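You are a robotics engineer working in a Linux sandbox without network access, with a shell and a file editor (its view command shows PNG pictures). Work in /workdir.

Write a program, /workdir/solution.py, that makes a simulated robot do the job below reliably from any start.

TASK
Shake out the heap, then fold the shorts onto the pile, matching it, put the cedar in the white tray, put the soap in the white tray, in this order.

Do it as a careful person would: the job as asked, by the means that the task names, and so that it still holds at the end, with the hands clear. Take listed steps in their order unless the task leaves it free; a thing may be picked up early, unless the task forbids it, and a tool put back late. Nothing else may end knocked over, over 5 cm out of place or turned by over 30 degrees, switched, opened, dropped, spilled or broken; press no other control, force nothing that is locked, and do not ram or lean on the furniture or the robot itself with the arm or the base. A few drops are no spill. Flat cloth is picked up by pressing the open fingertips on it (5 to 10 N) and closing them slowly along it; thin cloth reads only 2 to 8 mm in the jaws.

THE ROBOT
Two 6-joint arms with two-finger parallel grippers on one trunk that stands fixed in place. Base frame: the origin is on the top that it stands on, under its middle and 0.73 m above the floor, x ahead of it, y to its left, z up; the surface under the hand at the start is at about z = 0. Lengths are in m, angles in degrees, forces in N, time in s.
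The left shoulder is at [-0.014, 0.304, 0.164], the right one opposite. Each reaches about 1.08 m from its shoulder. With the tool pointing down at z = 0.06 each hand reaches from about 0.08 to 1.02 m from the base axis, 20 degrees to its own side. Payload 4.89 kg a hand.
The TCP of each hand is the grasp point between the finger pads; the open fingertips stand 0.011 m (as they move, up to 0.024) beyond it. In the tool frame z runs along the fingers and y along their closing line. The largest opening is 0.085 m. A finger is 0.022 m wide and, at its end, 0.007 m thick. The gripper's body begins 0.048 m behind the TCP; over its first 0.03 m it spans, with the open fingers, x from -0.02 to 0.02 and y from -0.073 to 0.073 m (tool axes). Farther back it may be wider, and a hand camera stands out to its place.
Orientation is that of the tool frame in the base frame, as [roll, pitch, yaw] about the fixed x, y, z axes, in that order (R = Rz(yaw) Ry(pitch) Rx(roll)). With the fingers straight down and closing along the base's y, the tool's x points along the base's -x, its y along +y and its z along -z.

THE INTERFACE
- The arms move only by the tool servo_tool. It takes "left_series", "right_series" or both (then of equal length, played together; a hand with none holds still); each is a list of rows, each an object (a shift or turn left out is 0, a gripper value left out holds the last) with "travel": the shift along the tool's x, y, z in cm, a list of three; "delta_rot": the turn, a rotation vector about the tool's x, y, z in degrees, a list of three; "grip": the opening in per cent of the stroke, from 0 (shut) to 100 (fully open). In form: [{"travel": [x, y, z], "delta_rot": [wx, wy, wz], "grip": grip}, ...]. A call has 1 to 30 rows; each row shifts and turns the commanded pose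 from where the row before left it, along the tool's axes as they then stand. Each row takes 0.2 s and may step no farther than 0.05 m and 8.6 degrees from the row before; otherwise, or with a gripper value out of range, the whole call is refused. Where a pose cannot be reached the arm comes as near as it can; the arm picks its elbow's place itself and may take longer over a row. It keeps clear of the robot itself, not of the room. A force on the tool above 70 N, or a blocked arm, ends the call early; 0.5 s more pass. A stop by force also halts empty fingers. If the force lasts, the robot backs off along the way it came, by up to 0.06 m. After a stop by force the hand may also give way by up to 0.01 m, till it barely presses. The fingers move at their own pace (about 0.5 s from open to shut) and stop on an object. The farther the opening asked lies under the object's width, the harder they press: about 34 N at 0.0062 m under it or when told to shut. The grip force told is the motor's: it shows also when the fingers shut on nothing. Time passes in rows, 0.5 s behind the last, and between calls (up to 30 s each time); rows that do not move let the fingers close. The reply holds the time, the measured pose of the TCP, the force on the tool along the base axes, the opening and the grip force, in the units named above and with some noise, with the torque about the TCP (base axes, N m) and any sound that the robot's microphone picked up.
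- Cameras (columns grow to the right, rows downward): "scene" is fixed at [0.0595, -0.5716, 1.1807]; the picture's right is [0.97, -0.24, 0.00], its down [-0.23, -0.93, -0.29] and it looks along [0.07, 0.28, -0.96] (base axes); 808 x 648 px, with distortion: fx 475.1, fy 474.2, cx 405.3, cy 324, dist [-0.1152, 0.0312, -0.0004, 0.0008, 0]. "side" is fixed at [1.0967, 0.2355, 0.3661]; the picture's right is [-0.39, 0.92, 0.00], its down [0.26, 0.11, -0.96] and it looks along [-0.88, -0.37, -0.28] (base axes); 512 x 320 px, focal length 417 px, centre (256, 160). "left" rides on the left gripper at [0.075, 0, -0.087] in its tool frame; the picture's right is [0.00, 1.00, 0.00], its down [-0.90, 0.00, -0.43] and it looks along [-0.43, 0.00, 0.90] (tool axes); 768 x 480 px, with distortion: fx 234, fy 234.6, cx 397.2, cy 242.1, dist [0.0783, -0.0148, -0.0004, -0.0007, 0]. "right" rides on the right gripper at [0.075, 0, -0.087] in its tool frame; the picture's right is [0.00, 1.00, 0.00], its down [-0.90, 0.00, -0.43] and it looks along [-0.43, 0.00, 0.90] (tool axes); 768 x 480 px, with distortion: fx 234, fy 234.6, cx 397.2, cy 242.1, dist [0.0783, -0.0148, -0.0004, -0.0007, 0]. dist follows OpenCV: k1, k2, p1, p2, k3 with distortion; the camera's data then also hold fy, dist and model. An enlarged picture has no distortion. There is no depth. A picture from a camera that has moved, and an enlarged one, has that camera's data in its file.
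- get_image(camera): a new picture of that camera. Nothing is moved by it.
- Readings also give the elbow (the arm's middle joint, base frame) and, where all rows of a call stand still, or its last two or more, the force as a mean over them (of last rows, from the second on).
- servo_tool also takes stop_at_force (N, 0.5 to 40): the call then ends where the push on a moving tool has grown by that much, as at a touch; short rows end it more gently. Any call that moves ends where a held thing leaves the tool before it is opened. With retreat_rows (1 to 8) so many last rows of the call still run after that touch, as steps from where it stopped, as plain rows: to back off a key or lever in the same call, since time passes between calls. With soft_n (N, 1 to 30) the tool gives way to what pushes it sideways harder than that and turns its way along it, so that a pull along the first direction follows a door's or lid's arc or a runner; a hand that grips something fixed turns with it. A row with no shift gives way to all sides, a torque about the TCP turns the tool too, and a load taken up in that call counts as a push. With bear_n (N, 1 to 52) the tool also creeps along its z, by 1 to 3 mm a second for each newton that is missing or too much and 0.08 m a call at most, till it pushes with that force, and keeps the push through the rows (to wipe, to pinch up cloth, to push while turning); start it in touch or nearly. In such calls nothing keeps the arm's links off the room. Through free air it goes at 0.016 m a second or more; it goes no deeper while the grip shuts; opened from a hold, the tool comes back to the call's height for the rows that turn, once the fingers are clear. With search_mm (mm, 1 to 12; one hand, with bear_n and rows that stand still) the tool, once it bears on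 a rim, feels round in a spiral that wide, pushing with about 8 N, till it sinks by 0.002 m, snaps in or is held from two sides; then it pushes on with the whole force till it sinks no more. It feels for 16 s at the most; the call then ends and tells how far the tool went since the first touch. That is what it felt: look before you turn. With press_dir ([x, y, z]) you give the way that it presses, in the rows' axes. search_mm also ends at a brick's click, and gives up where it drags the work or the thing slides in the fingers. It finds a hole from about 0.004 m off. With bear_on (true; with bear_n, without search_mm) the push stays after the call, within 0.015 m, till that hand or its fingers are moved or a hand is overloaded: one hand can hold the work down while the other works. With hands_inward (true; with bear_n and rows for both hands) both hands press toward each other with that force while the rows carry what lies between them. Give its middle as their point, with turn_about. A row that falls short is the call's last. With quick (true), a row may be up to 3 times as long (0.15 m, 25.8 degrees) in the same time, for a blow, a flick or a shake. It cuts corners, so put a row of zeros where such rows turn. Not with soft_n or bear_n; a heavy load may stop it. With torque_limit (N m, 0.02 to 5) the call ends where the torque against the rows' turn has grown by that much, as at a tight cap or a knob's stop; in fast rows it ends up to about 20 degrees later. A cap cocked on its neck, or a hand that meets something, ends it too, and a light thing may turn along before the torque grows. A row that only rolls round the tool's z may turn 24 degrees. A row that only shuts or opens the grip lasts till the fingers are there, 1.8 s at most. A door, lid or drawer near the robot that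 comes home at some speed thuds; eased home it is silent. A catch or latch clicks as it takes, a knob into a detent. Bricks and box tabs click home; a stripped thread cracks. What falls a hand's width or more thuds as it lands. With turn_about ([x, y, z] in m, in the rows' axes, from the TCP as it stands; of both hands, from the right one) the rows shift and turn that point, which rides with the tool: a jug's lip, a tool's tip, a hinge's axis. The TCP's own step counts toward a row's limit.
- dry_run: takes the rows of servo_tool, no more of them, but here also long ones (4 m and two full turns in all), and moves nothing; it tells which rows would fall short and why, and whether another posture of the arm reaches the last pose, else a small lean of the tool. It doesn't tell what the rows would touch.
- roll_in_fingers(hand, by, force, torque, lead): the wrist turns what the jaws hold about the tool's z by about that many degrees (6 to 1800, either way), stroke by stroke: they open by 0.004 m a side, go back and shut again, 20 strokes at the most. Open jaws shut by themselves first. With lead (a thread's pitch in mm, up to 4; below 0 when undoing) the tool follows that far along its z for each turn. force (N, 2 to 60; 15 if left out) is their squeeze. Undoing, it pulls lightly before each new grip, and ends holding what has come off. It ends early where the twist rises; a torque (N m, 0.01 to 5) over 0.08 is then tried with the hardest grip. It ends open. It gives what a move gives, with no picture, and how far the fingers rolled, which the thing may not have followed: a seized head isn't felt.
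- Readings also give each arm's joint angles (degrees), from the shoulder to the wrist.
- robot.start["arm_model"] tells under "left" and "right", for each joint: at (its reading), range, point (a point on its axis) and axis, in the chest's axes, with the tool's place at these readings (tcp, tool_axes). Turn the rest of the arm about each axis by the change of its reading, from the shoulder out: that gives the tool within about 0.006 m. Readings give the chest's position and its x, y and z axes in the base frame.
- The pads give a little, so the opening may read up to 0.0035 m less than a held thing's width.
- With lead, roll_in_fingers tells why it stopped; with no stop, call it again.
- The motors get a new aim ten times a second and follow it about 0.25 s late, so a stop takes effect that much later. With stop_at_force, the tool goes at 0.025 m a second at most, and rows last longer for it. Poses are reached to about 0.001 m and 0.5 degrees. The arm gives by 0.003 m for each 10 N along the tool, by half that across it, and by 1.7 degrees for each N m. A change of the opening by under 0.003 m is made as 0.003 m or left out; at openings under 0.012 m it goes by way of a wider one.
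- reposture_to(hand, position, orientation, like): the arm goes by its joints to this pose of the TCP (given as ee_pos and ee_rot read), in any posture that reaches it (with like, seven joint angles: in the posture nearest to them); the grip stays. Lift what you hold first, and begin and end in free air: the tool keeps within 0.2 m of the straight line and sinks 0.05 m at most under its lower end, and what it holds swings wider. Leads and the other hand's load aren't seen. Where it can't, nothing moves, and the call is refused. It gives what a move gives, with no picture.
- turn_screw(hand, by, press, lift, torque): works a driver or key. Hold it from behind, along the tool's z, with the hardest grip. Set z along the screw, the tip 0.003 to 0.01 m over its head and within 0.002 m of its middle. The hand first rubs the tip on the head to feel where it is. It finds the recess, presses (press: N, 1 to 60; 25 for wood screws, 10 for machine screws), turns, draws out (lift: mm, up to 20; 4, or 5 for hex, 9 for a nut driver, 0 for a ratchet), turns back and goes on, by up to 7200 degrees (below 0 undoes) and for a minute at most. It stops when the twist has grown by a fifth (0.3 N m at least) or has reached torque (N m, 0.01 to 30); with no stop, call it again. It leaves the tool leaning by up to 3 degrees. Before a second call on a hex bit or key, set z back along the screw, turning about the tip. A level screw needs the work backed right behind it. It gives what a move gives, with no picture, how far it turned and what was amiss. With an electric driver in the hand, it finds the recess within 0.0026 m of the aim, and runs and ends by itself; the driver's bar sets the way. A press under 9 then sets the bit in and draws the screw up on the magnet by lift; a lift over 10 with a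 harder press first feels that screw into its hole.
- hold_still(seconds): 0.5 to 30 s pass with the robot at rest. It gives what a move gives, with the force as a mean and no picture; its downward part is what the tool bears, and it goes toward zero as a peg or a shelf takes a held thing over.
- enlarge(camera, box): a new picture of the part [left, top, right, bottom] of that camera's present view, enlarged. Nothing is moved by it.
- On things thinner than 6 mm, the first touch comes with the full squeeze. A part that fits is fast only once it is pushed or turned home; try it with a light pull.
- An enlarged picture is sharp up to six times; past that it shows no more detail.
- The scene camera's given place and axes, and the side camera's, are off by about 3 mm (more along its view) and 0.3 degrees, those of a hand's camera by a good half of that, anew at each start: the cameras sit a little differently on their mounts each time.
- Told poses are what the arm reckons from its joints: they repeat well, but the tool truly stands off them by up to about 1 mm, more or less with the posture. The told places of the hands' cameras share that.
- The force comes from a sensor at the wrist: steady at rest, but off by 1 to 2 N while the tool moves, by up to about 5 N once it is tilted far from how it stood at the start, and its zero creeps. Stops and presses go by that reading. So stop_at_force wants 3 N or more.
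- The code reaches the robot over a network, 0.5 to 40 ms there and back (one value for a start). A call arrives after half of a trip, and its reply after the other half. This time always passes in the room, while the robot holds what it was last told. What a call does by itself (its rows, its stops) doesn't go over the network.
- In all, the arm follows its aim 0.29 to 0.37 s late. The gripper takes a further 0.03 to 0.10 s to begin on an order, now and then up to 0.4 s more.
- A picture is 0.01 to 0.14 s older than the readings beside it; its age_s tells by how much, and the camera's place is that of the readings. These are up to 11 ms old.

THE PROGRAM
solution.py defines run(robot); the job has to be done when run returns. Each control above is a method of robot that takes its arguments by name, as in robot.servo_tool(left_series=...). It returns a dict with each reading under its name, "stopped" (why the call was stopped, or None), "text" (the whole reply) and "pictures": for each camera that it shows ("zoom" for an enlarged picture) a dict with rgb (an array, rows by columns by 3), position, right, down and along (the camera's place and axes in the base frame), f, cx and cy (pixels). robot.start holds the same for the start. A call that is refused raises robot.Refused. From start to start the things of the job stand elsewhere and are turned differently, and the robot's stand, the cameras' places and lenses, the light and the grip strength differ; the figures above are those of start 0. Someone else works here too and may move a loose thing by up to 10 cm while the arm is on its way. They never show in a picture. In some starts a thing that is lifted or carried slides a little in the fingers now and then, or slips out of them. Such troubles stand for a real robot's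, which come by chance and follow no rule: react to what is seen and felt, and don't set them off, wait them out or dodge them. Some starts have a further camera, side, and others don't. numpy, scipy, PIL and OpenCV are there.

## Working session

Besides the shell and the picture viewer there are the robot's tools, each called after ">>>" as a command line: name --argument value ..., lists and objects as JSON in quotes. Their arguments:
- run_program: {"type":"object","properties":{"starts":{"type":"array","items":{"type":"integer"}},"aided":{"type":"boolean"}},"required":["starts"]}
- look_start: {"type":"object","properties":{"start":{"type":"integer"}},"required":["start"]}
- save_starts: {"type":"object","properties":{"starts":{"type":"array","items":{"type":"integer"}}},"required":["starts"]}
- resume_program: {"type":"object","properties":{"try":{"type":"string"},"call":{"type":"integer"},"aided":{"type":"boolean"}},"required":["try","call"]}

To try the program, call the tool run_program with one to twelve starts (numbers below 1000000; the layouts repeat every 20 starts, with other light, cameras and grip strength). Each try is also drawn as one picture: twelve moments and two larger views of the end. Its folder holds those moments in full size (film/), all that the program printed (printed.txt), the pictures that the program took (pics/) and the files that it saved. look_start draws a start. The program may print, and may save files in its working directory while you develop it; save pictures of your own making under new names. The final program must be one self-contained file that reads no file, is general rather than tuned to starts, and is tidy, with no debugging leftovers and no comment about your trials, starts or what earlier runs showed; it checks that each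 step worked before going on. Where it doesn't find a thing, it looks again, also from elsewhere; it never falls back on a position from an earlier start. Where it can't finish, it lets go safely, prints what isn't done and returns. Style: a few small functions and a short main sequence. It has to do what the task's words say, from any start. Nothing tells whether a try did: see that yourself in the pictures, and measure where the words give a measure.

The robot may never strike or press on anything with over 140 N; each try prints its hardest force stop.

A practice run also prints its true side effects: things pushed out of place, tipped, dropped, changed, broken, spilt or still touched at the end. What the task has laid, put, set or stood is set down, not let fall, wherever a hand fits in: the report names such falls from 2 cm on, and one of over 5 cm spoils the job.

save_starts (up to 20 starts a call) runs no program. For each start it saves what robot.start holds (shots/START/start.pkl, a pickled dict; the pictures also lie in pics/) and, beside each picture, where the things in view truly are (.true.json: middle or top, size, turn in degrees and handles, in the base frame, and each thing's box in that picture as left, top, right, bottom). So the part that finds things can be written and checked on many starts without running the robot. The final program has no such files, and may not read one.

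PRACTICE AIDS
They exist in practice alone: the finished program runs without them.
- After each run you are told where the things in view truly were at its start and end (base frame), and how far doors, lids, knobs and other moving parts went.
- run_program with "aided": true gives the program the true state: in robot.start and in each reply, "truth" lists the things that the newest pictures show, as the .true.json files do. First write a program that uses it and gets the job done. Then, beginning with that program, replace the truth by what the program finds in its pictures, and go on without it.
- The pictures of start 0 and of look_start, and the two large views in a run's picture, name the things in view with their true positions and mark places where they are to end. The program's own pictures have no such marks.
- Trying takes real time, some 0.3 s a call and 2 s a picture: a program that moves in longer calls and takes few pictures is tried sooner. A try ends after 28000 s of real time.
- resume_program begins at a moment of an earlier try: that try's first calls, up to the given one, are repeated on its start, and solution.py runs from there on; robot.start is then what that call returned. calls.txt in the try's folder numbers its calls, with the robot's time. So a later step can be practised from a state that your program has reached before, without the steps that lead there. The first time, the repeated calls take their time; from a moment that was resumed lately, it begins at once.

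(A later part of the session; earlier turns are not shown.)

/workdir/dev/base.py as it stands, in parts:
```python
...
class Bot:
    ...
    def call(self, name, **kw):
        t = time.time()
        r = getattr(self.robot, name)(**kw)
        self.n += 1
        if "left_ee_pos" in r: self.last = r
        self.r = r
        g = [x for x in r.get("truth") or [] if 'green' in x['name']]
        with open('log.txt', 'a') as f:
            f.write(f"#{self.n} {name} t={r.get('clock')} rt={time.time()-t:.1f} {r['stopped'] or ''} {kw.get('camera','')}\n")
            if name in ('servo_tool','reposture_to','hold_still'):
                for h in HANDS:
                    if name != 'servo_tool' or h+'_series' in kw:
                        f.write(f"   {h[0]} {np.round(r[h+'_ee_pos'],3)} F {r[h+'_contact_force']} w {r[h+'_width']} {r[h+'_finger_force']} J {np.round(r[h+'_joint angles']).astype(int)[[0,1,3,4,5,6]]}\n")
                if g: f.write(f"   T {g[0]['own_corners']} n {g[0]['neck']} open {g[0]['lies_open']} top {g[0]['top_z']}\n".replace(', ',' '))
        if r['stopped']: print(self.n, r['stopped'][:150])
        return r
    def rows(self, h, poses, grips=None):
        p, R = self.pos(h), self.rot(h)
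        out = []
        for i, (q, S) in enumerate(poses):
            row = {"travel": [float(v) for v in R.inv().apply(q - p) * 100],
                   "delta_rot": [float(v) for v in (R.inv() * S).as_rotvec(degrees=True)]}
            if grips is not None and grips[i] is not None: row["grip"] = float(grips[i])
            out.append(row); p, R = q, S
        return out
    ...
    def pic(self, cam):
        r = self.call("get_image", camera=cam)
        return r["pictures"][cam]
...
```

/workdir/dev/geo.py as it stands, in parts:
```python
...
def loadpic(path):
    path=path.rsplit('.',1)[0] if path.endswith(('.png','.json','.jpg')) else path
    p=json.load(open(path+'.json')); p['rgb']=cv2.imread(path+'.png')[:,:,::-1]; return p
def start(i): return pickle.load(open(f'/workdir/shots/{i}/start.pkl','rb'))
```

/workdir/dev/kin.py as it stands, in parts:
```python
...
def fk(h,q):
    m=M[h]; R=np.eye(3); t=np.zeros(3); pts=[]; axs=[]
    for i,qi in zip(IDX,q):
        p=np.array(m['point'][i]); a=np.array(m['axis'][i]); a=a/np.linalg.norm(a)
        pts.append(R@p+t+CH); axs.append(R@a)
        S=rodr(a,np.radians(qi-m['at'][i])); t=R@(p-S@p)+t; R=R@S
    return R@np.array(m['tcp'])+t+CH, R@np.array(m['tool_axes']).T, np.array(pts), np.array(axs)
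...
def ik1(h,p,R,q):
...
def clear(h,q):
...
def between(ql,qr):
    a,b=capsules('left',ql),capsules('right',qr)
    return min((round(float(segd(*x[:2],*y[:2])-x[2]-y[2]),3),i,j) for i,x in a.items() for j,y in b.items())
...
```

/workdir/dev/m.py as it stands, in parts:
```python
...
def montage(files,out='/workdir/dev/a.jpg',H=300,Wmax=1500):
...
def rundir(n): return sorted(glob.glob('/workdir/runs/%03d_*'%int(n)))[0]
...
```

View /workdir/dev/a.jpg

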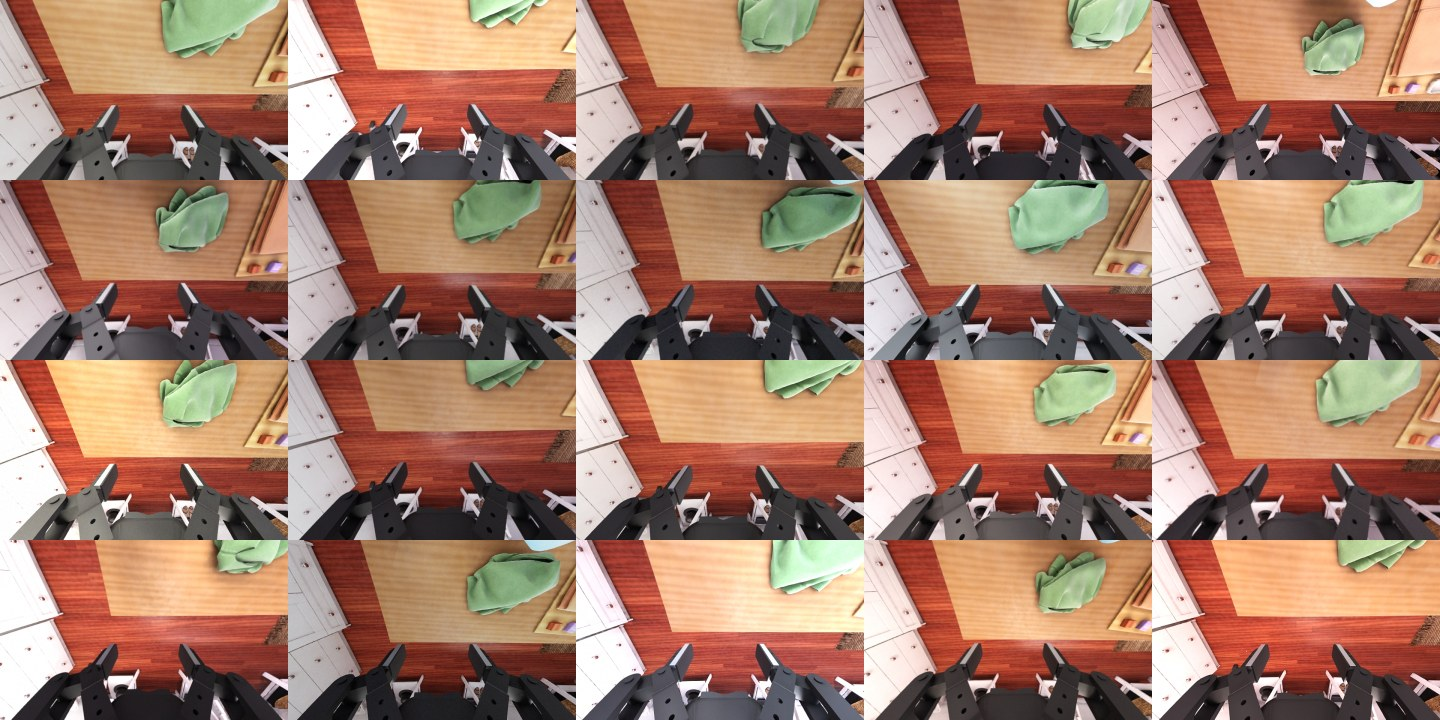

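```bash
cd /workdir/dev; python - <<'E'
from geo import *
import m
ims=[]
def green(rgb):
    r,g,b=cv2.split(cv2.GaussianBlur(rgb.astype(np.float32),(0,0),1.0))
    return (g-r>0.04*g+2)&(g-b>0.025*g+2)
for i in range(20):
    s=start(i)
    for c in ('right','left'):
        rgb=s['pictures'][c]['rgb']; k=green(rgb)
        im=np.ascontiguousarray(rgb[:,:,::-1]); 
        cv2.drawContours(im,cv2.findContours(k.astype(np.uint8),cv2.RETR_LIST,cv2.CHAIN_APPROX_NONE)[0],-1,(255,0,255),2)
        ims.append(im[:300] )
        px=rgb[k].astype(float)
        if len(px)>500: print(i,c,len(px),np.median(px,0),np.round(np.percentile((px[:,1]-px[:,0])/px[:,1],[5,50]),2),np.round(np.percentile((px[:,1]-px[:,2])/px[:,1],[5,50]),2), (px[:,1]>252).mean().round(2))
m.montage(ims,H=146)
E
```

```text
0 right 31541 [159. 199. 145.] [0.12 0.2 ] [0.14 0.27] 0.0
0 left 22234 [178. 207. 164.] [0.06 0.13] [0.11 0.2 ] 0.0
1 right 8778 [189.  229.5 177. ] [0.07 0.17] [0.09 0.23] 0.24
1 left 5559 [194. 227. 181.] [0.07 0.14] [0.11 0.2 ] 0.0
2 right 24035 [145. 177. 134.] [0.11 0.18] [0.16 0.25] 0.0
2 left 9162 [148. 182. 145.] [nan nan] [nan nan] 0.0
3 right 21834 [183. 213. 168.] [0.07 0.14] [0.1  0.21] 0.0
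3 left 30243 [141. 174. 136.] [nan nan] [nan nan] 0.0
4 right 17765 [162. 187. 146.] [nan nan] [nan nan] 0.0
4 left 23353 [129. 165. 130.] [0.12 0.22] [0.13 0.21] 0.0
5 right 24402 [128. 158. 126.] [0.11 0.19] [0.12 0.21] 0.0
5 left 8357 [140. 167. 137.] [nan nan] [nan nan] 0.0
6 right 28580 [115. 148. 105.] [0.15 0.22] [0.18 0.29] 0.0
6 left 26604 [143. 179. 142.] [0.13 0.2 ] [0.13 0.21] 0.0
7 right 32624 [103. 141. 105.] [nan nan] [nan nan] 0.0
7 left 6162 [161. 201. 162.] [0.1 0.2] [0.1 0.2] 0.0
8 right 38937 [158. 200. 160.] [nan nan] [nan nan] 0.0
8 left 21305 [178. 212. 169.] [0.07 0.17] [0.11 0.21] 0.05
9 right 33719 [176. 210. 164.] [0.11 0.17] [0.16 0.23] 0.0
9 left 5837 [151. 177. 141.] [0.09 0.16] [0.14 0.22] 0.0
10 right 27370 [174. 207. 155.] [0.1  0.17] [0.17 0.25] 0.01
10 left 25059 [135. 157. 109.] [nan nan] [nan nan] 0.0
11 right 10664 [129. 156. 119.] [0.12 0.19] [0.18 0.25] 0.0
11 left 21263 [171. 196. 157.] [0.06 0.13] [0.1  0.21] 0.0
12 right 17475 [174. 212. 157.] [0.1  0.18] [0.15 0.26] 0.01
12 left 24765 [191. 223. 174.] [0.07 0.14] [0.14 0.22] 0.0
13 right 25225 [180. 210. 157.] [nan nan] [nan nan] 0.0
13 left 5854 [142. 163. 123.] [0.06 0.13] [0.16 0.24] 0.0
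14 right 35018 [180. 205. 159.] [0.07 0.12] [0.16 0.23] 0.0
14 left 17822 [148. 168. 122.] [0.05 0.12] [0.18 0.26] 0.0
15 right 13195 [175. 211. 158.] [0.09 0.16] [0.14 0.24] 0.0
15 left 33186 [167. 208. 161.] [nan nan] [nan nan] 0.02
16 right 29433 [126. 159. 116.] [nan nan] [nan nan] 0.0
16 left 24435 [190. 220. 173.] [0.07 0.14] [0.13 0.22] 0.0
17 right 25273 [211. 253. 213.] [0.09 0.17] [0.07 0.16] 0.56
17 left 21837 [169. 209. 182.] [0.11 0.19] [0.06 0.13] 0.0
18 right 20780 [157. 182. 129.] [0.08 0.14] [0.19 0.28] 0.0
18 left 23102 [138. 163. 116.] [nan nan] [nan nan] 0.0
19 right 11949 [183. 206. 149.] [0.07 0.11] [0.2  0.28] 0.0
19 left 19022 [143. 173. 131.] [0.09 0.17] [0.13 0.23] 0.0<stdin>:15: RuntimeWarning: invalid value encountered in divide
```

View /workdir/dev/a.jpg

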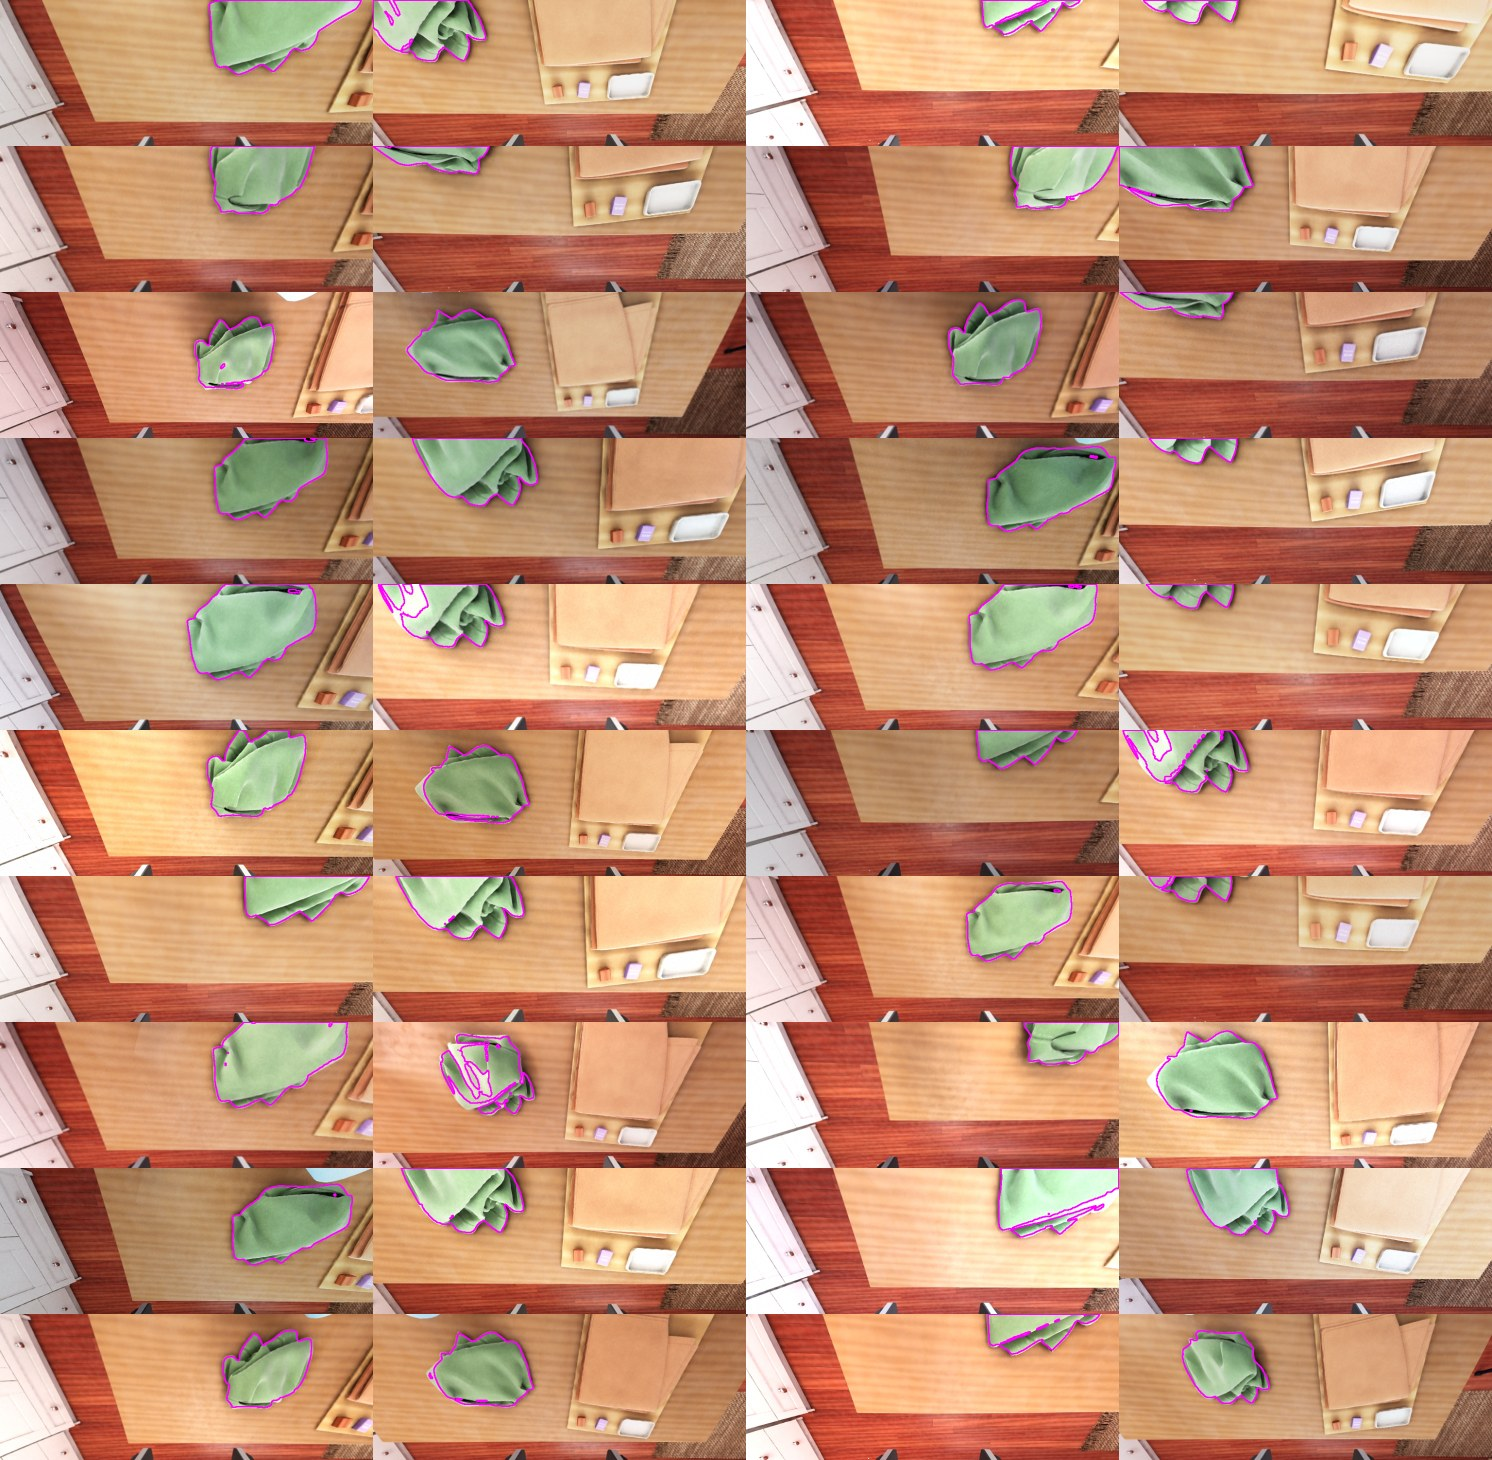

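```bash
cd /workdir; cat > dev/wrap.py <<'E'
"""development proxy: compact log + kinematic warnings"""
import time, numpy as np, kin
from scipy.spatial.transform import Rotation as Rot
HANDS=('left','right')
class Log:
    def __init__(s,robot): s.robot=robot; s.start=s.last=robot.start; s.n=0; s.Refused=robot.Refused; s.t0=time.time()
    def note(s,*a):
        open('log.txt','a').write(' '.join(map(str,a))+'\n')
    def check(s,kw):
        q={h:np.array(s.last[h+'_joint angles'])[kin.IDX] for h in HANDS}; worst={}
        PS={h:list(kin.fk(h,q[h])[:2]) for h in HANDS}
        N=len(kw.get('left_series') or kw['right_series'])
        for i in range(N):
            for h in HANDS:
                if not kw.get(h+'_series'): continue
                row=kw[h+'_series'][i]; P,S=PS[h]
                PS[h]=[P+S@np.array(row.get('travel',[0,0,0]))/100, S@Rot.from_rotvec(row.get('delta_rot',[0,0,0]),degrees=True).as_matrix()]
                if i%2==0 and i<N-1: continue
                q[h],e=kin.ik1(h,*PS[h],q[h]); c=kin.clear(h,q[h]); c['ik']=0.023-e
                for k,v in c.items():
                    if v<worst.get(h+' '+k,(0.02,))[0]: worst[h+' '+k]=(round(float(v),3),i)
            if i%2==0 and i<N-1: continue
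            v=kin.between(q['left'],q['right'])
            if v[0]<worst.get('between',(0.03,))[0]: worst['between']=v+(i,)
        if worst: s.note('   WARN',worst); print('WARN',s.n+1,worst)
    def __getattr__(s,name):
        def call(**kw):
            import sys
            f=sys._getframe(1); who=[]
            while f and len(who)<6:
                if f.f_code.co_filename.endswith('prog.py'): who.append(f.f_code.co_name)
                f=f.f_back
            if name=='servo_tool' and getattr(s,'checking',True): s.check(kw)
            t=time.time(); r=getattr(s.robot,name)(**kw); s.n+=1
            if 'left_ee_pos' in r: s.last=r
            s.note(f"#{s.n} {name[:5]} {'<'.join(w for w in who if w not in('call','play','run'))} t={r.get('clock')} rt={time.time()-t:.0f} {r['stopped'] or ''} {kw.get('camera','')}")
            if name in('servo_tool','hold_still','reposture_to'):
                for h in HANDS:
                    if name!='servo_tool' or h+'_series' in kw:
                        s.note(f"   {h[0]} {np.round(r[h+'_ee_pos'],3)} F {r[h+'_contact_force']} w {r[h+'_width']} {r[h+'_finger_force']} J {np.round(r[h+'_joint angles']).astype(int)[kin.IDX]}")
            g=[x for x in r.get('truth') or [] if 'green' in x['name']]
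            if g and 'own_corners' in g[0] and name!='get_image': s.note(f"   T {g[0]['own_corners']} n {g[0]['neck']} open {g[0]['lies_open']} top {g[0]['top_z']}".replace(', ',' '))
            if r['stopped']: print(s.n,r['stopped'][:200])
            return r
        return call
E
cat > dev/prog.py <<'E'
"""Shake out the shorts, fold them onto the pile, then put the cedar and the soap in the tray."""
import cv2
import numpy as np
from scipy.spatial.transform import Rotation

HANDS = ("left", "right")
DOWN = Rotation.from_euler("xyz", [180, 0, 180], degrees=True)
RIGHT_BASE = np.array([0.06, -0.42])
LANE = -0.40  # y of the middle of the free table, where both hands can work
LEFT_REST = (0.45, 0.22, 0.30, -45, 0, 0)
PINCH_Z = 0.026  # TCP height at which half-open fingertips are just over flat cloth


class Trouble(Exception):
    """A step did not work."""


# ---------------------------------------------------------------- moving
# A pose is (x, y, z, yaw, tilt, roll). With all angles 0 the fingers point down and close
# along y; tilt swings their tips toward the heading yaw, roll swings them to its left.

def rotation(pose):
    return Rotation.from_euler("ZYX", [pose[3], -pose[4], pose[5]], degrees=True) * DOWN


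def unit(degrees):
    return np.array([np.cos(np.radians(degrees)), np.sin(np.radians(degrees))])


def heading(vector):
    return np.degrees(np.arctan2(vector[1], vector[0]))


def raised(pose, by):
    return np.add(pose, [0, 0, by, 0, 0, 0])


class Arms:
    def __init__(self, robot):
        self.robot, self.now = robot, robot.start

    def pose(self, hand):
        turn = Rotation.from_euler("xyz", self.now[hand + "_ee_rot"], degrees=True) * DOWN.inv()
        return np.r_[self.now[hand + "_ee_pos"], turn.as_euler("ZYX", degrees=True) * [1, -1, 1]]

    def width(self, hand):
        return self.now[hand + "_width"]

    def play(self, rows, **options):
        self.now = self.robot.servo_tool(**{h + "_series": r for h, r in rows.items()}, **options)
        if self.now["stopped"]:
            raise Trouble(self.now["stopped"])

    def move(self, step=0.045, grip=None, **ways):
        """Take each named hand through its list of poses, the hands keeping in step."""
        ways = {hand: np.array([self.pose(hand), *way], float) for hand, way in ways.items()}
        rows = {hand: [] for hand in ways}
        for legs in zip(*[zip(way, way[1:]) for way in ways.values()]):
            count = 1 + int(max(max(np.linalg.norm((b - a)[:3]) / step,
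                                    np.linalg.norm((b - a)[3:]) / 7.5) for a, b in legs))
            for hand, (a, b) in zip(ways, legs):
                poses = np.linspace(a, b, count + 1)
                rows[hand] += [{"travel": list(100 * rotation(p).inv().apply((q - p)[:3])),
                                "delta_rot": list((rotation(p).inv() * rotation(q)).as_rotvec(degrees=True))}
                               for p, q in zip(poses, poses[1:])]
        for hand in ways if grip is not None else ():
            rows[hand][0]["grip"] = grip
        for first in range(0, max(map(len, rows.values())), 30):
            self.play({hand: r[first:first + 30] for hand, r in rows.items()})
        for hand, way in ways.items():
            if np.linalg.norm((self.pose(hand) - way[-1])[:3]) > 0.02:
                raise Trouble(f"the {hand} hand did not get there")

    def grip(self, hands, opening):
        self.play({hand: [{"grip": opening}] for hand in hands})

    def check_hold(self, hands):
        for hand in hands:
            if self.width(hand) < 0.0012:
                raise Trouble(f"the {hand} hand holds nothing")

    def pinch(self, hands, opening=65):
        """Press the open fingertips on the cloth and close them along it."""
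        rows = [{"grip": opening * part} for part in (1, 1, 1, 2 / 3, 1 / 3, 0)]
        self.play({hand: rows for hand in hands}, bear_n=7)
        self.check_hold(hands)

    def shake(self, hands, stroke, times):
        along = {hand: 100 * rotation(self.pose(hand)).inv().apply(stroke) for hand in hands}
        self.play({hand: [{"travel": list(along[hand] * s)} for s in (1, 0, -1, 0) * times]
                   for hand in hands}, quick=True)
        self.check_hold(hands)

    def picture(self, hand):
        return self.robot.get_image(camera=hand)["pictures"][hand]


# ---------------------------------------------------------------- seeing
# A map is a picture redrawn as the level plane at some height: rows run along x, columns along y.

CELL = 0.002
ORIGIN = np.array([-0.10, -0.90])
GRID = ORIGIN + CELL * np.moveaxis(np.mgrid[:420, :720], 0, -1)


def project(picture, xy, z):
    """The pixels at which the points xy at height z appear; far outside if they are out of view."""
    rays = np.stack(np.broadcast_arrays(xy[..., 0], xy[..., 1], z), -1) - picture["position"]
    depth = np.maximum(rays @ picture["along"], 1e-6)
    x, y = rays @ picture["right"] / depth, rays @ picture["down"] / depth
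    k1, k2, p1, p2, k3 = picture.get("dist") or [0] * 5
    r2 = x * x + y * y
    gain = 1 + r2 * (k1 + r2 * (k2 + r2 * k3))
    u = picture["f"] * (x * gain + 2 * p1 * x * y + p2 * (r2 + 2 * x * x)) + picture["cx"]
    v = picture.get("fy", picture["f"]) * (y * gain + p1 * (r2 + 2 * y * y) + 2 * p2 * x * y) + picture["cy"]
    return np.where(r2[..., None] < 4, np.stack([u, v], -1), -1e4).astype(np.float32)


def as_map(picture, z, xy=GRID):
    return cv2.remap(picture["rgb"].astype(np.float32), project(picture, xy, z), None, cv2.INTER_LINEAR)


def disc(radius):
    return cv2.getStructuringElement(cv2.MORPH_ELLIPSE, (2 * round(radius / CELL) + 1,) * 2)


def largest_patch(mask):
    outlines = cv2.findContours(mask.astype(np.uint8), cv2.RETR_EXTERNAL, cv2.CHAIN_APPROX_NONE)[0]
    patch = np.zeros(mask.shape, np.uint8)
    if outlines:
        cv2.drawContours(patch, [max(outlines, key=cv2.contourArea)], 0, 1, cv2.FILLED)
    return patch


def cloth_mask(picture, z):
    """Where the map is green, with the pale sheen along the cloth's rims."""
    r, g, b = cv2.split(cv2.GaussianBlur(as_map(picture, z), (0, 0), 0.8))
    green = cv2.morphologyEx(np.uint8((g - r > 0.04 * g + 2) & (g - b > 0.025 * g + 2)), cv2.MORPH_OPEN, disc(0.004))
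    pale = (g - r > -0.04 * g) & (g - b > -0.02 * g) & (g > 60)
    return largest_patch(cv2.morphologyEx(green | cv2.dilate(green, disc(0.012)) & pale, cv2.MORPH_CLOSE, disc(0.004)))


def look(arms, x=0.55, y=LANE, z=0.32):
    """A picture straight down from the right hand, with the left one out of the way."""
    arms.move(left=[LEFT_REST], right=[(x, y, z, 0, -22, 0)], grip=100)
    return arms.picture("right")


def table_edge(picture):
    """The x of the table's front edge: the sharpest darkening across the free table."""
    band = (GRID[0, :, 1] > LANE - 0.3) & (GRID[0, :, 1] < LANE + 0.25)
    profile = np.median(as_map(picture, 0)[:, band, 1], axis=1)
    drop = np.where(abs(GRID[2:, 0, 0] - 0.56) < 0.07, profile[:-2] - profile[2:], 0)
    return GRID[drop.argmax() + 1, 0, 0]


def tip_of(cloth, direction):
    """A spot just inside the cloth's farthest point in that direction, and that point."""
    points = GRID[cv2.morphologyEx(cloth, cv2.MORPH_OPEN, disc(0.004)) > 0]
    tip = points[np.argmax(points @ unit(direction))]
    return points[np.linalg.norm(points - tip, axis=1) < 0.035].mean(0), tip


def waist_corners(cloth, edge):
    """Where to pinch the two waist corners, if the waistband lies straight along the far side."""
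    left, right = tip_of(cloth, 40)[1], tip_of(cloth, -40)[1]
    length = np.linalg.norm(left - right)
    across, ahead = unit(heading(left - right)), unit(heading(left - right) - 90)
    beyond = ((GRID[cloth > 0] - right) @ ahead).max()
    inside = np.linspace(right, left, 30)[2:-2] - 0.025 * ahead
    filled = cloth[tuple(np.int32((inside - ORIGIN) / CELL).T)].all()
    print('waist', left, right, length, beyond, filled)
    if 0.32 < length < 0.41 and ahead[0] > 0.9 and beyond < 0.025 and filled and 0.40 < left[0] < edge + 0.02:
        return left - 0.022 * ahead - 0.014 * across, right - 0.022 * ahead + 0.014 * across


# ---------------------------------------------------------------- shaking out

def grab_heap(arms, cloth):
    """Take the top of the heap with the right hand, feeling deeper until there is cloth in it."""
    depth = cv2.distanceTransform(cloth, cv2.DIST_L2, 3) * (np.linalg.norm(GRID - RIGHT_BASE, axis=-1) > 0.2)
    spot = GRID[depth > 0.8 * depth.max()].mean(0)
    tilt = np.interp(np.linalg.norm(spot - RIGHT_BASE), [0.2, 0.45], [-35, 0])
    for z in (0.08, 0.05, PINCH_Z):
        pose = (*spot, z, heading(spot - RIGHT_BASE), tilt, 0)
        arms.move(right=[raised(pose, 0.06), pose], grip=100)
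        arms.grip(["right"], 0)
        if arms.width("right") > 0.002:
            return
    arms.grip(["right"], 80)
    arms.pinch(["right"], 80)


def pinch_at(arms, **spots):
    """Pinch flat cloth at a spot for each named hand, the fingers closing along x."""
    poses = {hand: (*spot, PINCH_Z, -90, 10 if hand == "left" else -15, 0) for hand, spot in spots.items()}
    arms.move(grip=65, **{hand: [raised(pose, 0.07), pose] for hand, pose in poses.items()})
    arms.pinch(list(spots))


def let_go(arms, hands):
    arms.grip(hands, 45)
    arms.move(**{hand: [raised(arms.pose(hand), 0.08)] for hand in hands})


def trail(arms):
    """Shake what the right hand holds, then draw it along the table so that its lowest tip trails."""
    arms.move(right=[(0.45, -0.30, 0.35, -70, -35, 0), (0.40, -0.20, 0.68, -90, -70, 0)])
    arms.shake(["right"], [0, 0, 0.07], 2)
    arms.move(right=[(0.40, -0.52, 0.45, -90, -45, 0), (0.40, -0.85, 0.22, -90, -35, 0)],
              left=[LEFT_REST, (0.44, -0.10, 0.25, -20, -20, 0)], step=0.04)
    arms.check_hold(["right"])


def spread(arms, span, end, edge):
    """Shake what both hands hold, hang it over the table's front edge and draw it back flat."""
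    def at(x, z, left_tilt, right_tilt=-25):
        return (x, LANE + span / 2, z, -90 + left_tilt / 3, left_tilt, 0), (x, LANE - span / 2, z, -90, right_tilt, 0)

    def carry(*places, step):
        arms.move(left=[p[0] for p in places], right=[p[1] for p in places], step=step)
        arms.check_hold(HANDS)

    carry(at(0.46, 0.52, 45), step=0.045)
    arms.shake(HANDS, [0, 0, 0.06], 3)
    carry(at(edge + 0.07, 0.52, 45), at(edge + 0.06, 0.25, 25), at(edge + 0.03, 0.06, 10), step=0.04)
    carry(at(edge - 0.02, 0.04, 10), at(end, 0.035, 10, -35), step=0.03)
    let_go(arms, HANDS)
    arms.move(left=[(0.30, 0.0, 0.22, -70, 10, 0)], right=[(0.40, -0.66, 0.22, -60, -25, 0)], grip=100)


def shake_out(arms, rounds=4):
    edge, direction = table_edge(look(arms)), None
    print('edge', edge)
    for _ in range(rounds):
        cloth = cloth_mask(arms.picture("right") if _ == 0 else look(arms), 0.05 if direction is None else 0.008)
        corners = direction == 0 and waist_corners(cloth, edge)
        if corners:
            pinch_at(arms, left=corners[0], right=corners[1])
            spread(arms, np.linalg.norm(corners[0] - corners[1]) - 0.003, 0.195, edge)
            look(arms)
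            return
        if direction is None:
            grab_heap(arms, cloth)
        else:
            pinch_at(arms, right=tip_of(cloth, direction)[0])
        trail(arms)
        spot, tip = tip_of(cloth_mask(arms.picture("left"), 0.008), 90)
        length = np.linalg.norm(np.r_[tip, 0] - arms.pose("right")[:3])
        print('tip', spot, tip, length)
        if length > 0.57:
            pinch_at(arms, left=spot)
            spread(arms, 0.56, 0.115, edge)
            direction = 0
        else:
            arms.move(right=[(0.40, -0.75, 0.06, -90, -25, 0)])
            let_go(arms, ["right"])
            direction = 90


def run(robot):
    shake_out(Arms(robot))
E
cat > solution.py <<'E'
import sys; sys.path.insert(0,'/workdir/dev')
import prog, wrap
def run(robot): prog.run(wrap.Log(robot))
E
cat > dev/dry.py <<'E'
"""kinematics-only robot: from dry import fake"""
import sys,re,os,pickle,numpy as np
sys.path.insert(0,'/workdir/dev')
import kin, m, wrap
from scipy.spatial.transform import Rotation as Rot
class Fake:
    class Refused(Exception): pass
    def __init__(s,q,n=0):
        s.q=q; s.base=pickle.load(open(f'/workdir/shots/{n}/start.pkl','rb')); s.t=0; s.start=s.reply()
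    def reply(s):
        r=dict(s.base); r.update(stopped=None,text='',clock=round(s.t,1),left_width=0.004,right_width=0.004)
        for h in s.q:
            P,S,_,_=kin.fk(h,s.q[h]); r[h+'_ee_pos']=P; r[h+'_ee_rot']=Rot.from_matrix(S).as_euler('xyz',degrees=True); r[h+'_joint angles']=list(np.insert(s.q[h],2,0))
        return r
    def servo_tool(s,**kw):
        for h in s.q:
            P,S,_,_=kin.fk(h,s.q[h])
            for row in kw.get(h+'_series') or []:
                k=3 if kw.get('quick') else 1
                assert np.linalg.norm(row.get('travel',[0]))<=5*k and np.linalg.norm(row.get('delta_rot',[0]))<=8.6*k,row
                P=P+S@np.array(row.get('travel',[0,0,0]))/100; S=S@Rot.from_rotvec(row.get('delta_rot',[0,0,0]),degrees=True).as_matrix()
                s.q[h],e=kin.ik1(h,P,S,s.q[h])
        s.t+=0.5+0.2*len(kw.get('left_series') or kw['right_series'])
        return s.reply()
    def __getattr__(s,n): return lambda **kw:s.reply()
def fake(*specs,n=0):
    s=pickle.load(open(f'/workdir/shots/{n}/start.pkl','rb'))
    q={h:np.array(s[h+'_joint angles'])[kin.IDX] for h in('left','right')}
    for spec in specs:
        run,call=spec.split(':')
        for l in open(m.rundir(run)+'/log.txt'):
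            if l[0]=='#' and int(l[1:].split()[0])>int(call): break
            if l[:5] in('   l ','   r '): q['left' if l[3]=='l' else 'right']=np.array(l.split('J [')[1].strip(']\n ').split(),float)
    os.makedirs('/tmp/dry',exist_ok=True); os.chdir('/tmp/dry'); open('log.txt','w').close()
    return wrap.Log(Fake(q,n))
E
cd dev; python - <<'E'
from dry import fake
from prog import *
import geo
a=Arms(fake())
def T(s): print(s, a.robot.n, round(a.robot.robot.t,1))
look(a);T('look')
c=np.uint8(np.linalg.norm(GRID-[0.3,-0.33],axis=-1)<0.1)
grab_heap(a,c);T('grab');trail(a);T('trail')
a.move(right=[(0.40, -0.75, 0.06, -90, -25, 0)]); let_go(a,['right']); look(a);T('look')
pinch_at(a,right=(0.38,-0.45));trail(a);T('trail');pinch_at(a,left=(0.42,-0.3));T('pinch');spread(a,0.56,0.115,0.56);T('hem');look(a)
pinch_at(a,left=(0.51,-0.22),right=(0.51,-0.57));spread(a,0.345,0.195,0.56);look(a);T('waist')
print(table_edge(geo.loadpic('/workdir/runs/012_start0/pics/082_right')))
p=geo.loadpic('/workdir/runs/009_start0/pics/065_right'); print(waist_corners(cloth_mask(p,0.008),0.56))
E
```

```text
look 2 1.7
grab 4 4.9
trail 7 16.4
look 12 22.6
trail 17 38.5
pinch 19 43.3Traceback (most recent call last):
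  File "<stdin>", line 10, in <module>
  File "/workdir/dev/prog.py", line 226, in spread
    carry(at(edge + 0.07, 0.52, 45), at(edge + 0.06, 0.25, 25), at(edge + 0.03, 0.06, 10), step=0.04)
    ~~~~~^^^^^^^^^^^^^^^^^^^^^^^^^^^^^^^^^^^^^^^^^^^^^^^^^^^^^^^^^^^^^^^^^^^^^^^^^^^^^^^^^^^^^^^^^^^^
  File "/workdir/dev/prog.py", line 221, in carry
    arms.move(left=[p[0] for p in places], right=[p[1] for p in places], step=step)
    ~~~~~~~~~^^^^^^^^^^^^^^^^^^^^^^^^^^^^^^^^^^^^^^^^^^^^^^^^^^^^^^^^^^^^^^^^^^^^^^
  File "/workdir/dev/prog.py", line 72, in move
    raise Trouble(f"the {hand} hand did not get there")
prog.Trouble: the right hand did not get there
```

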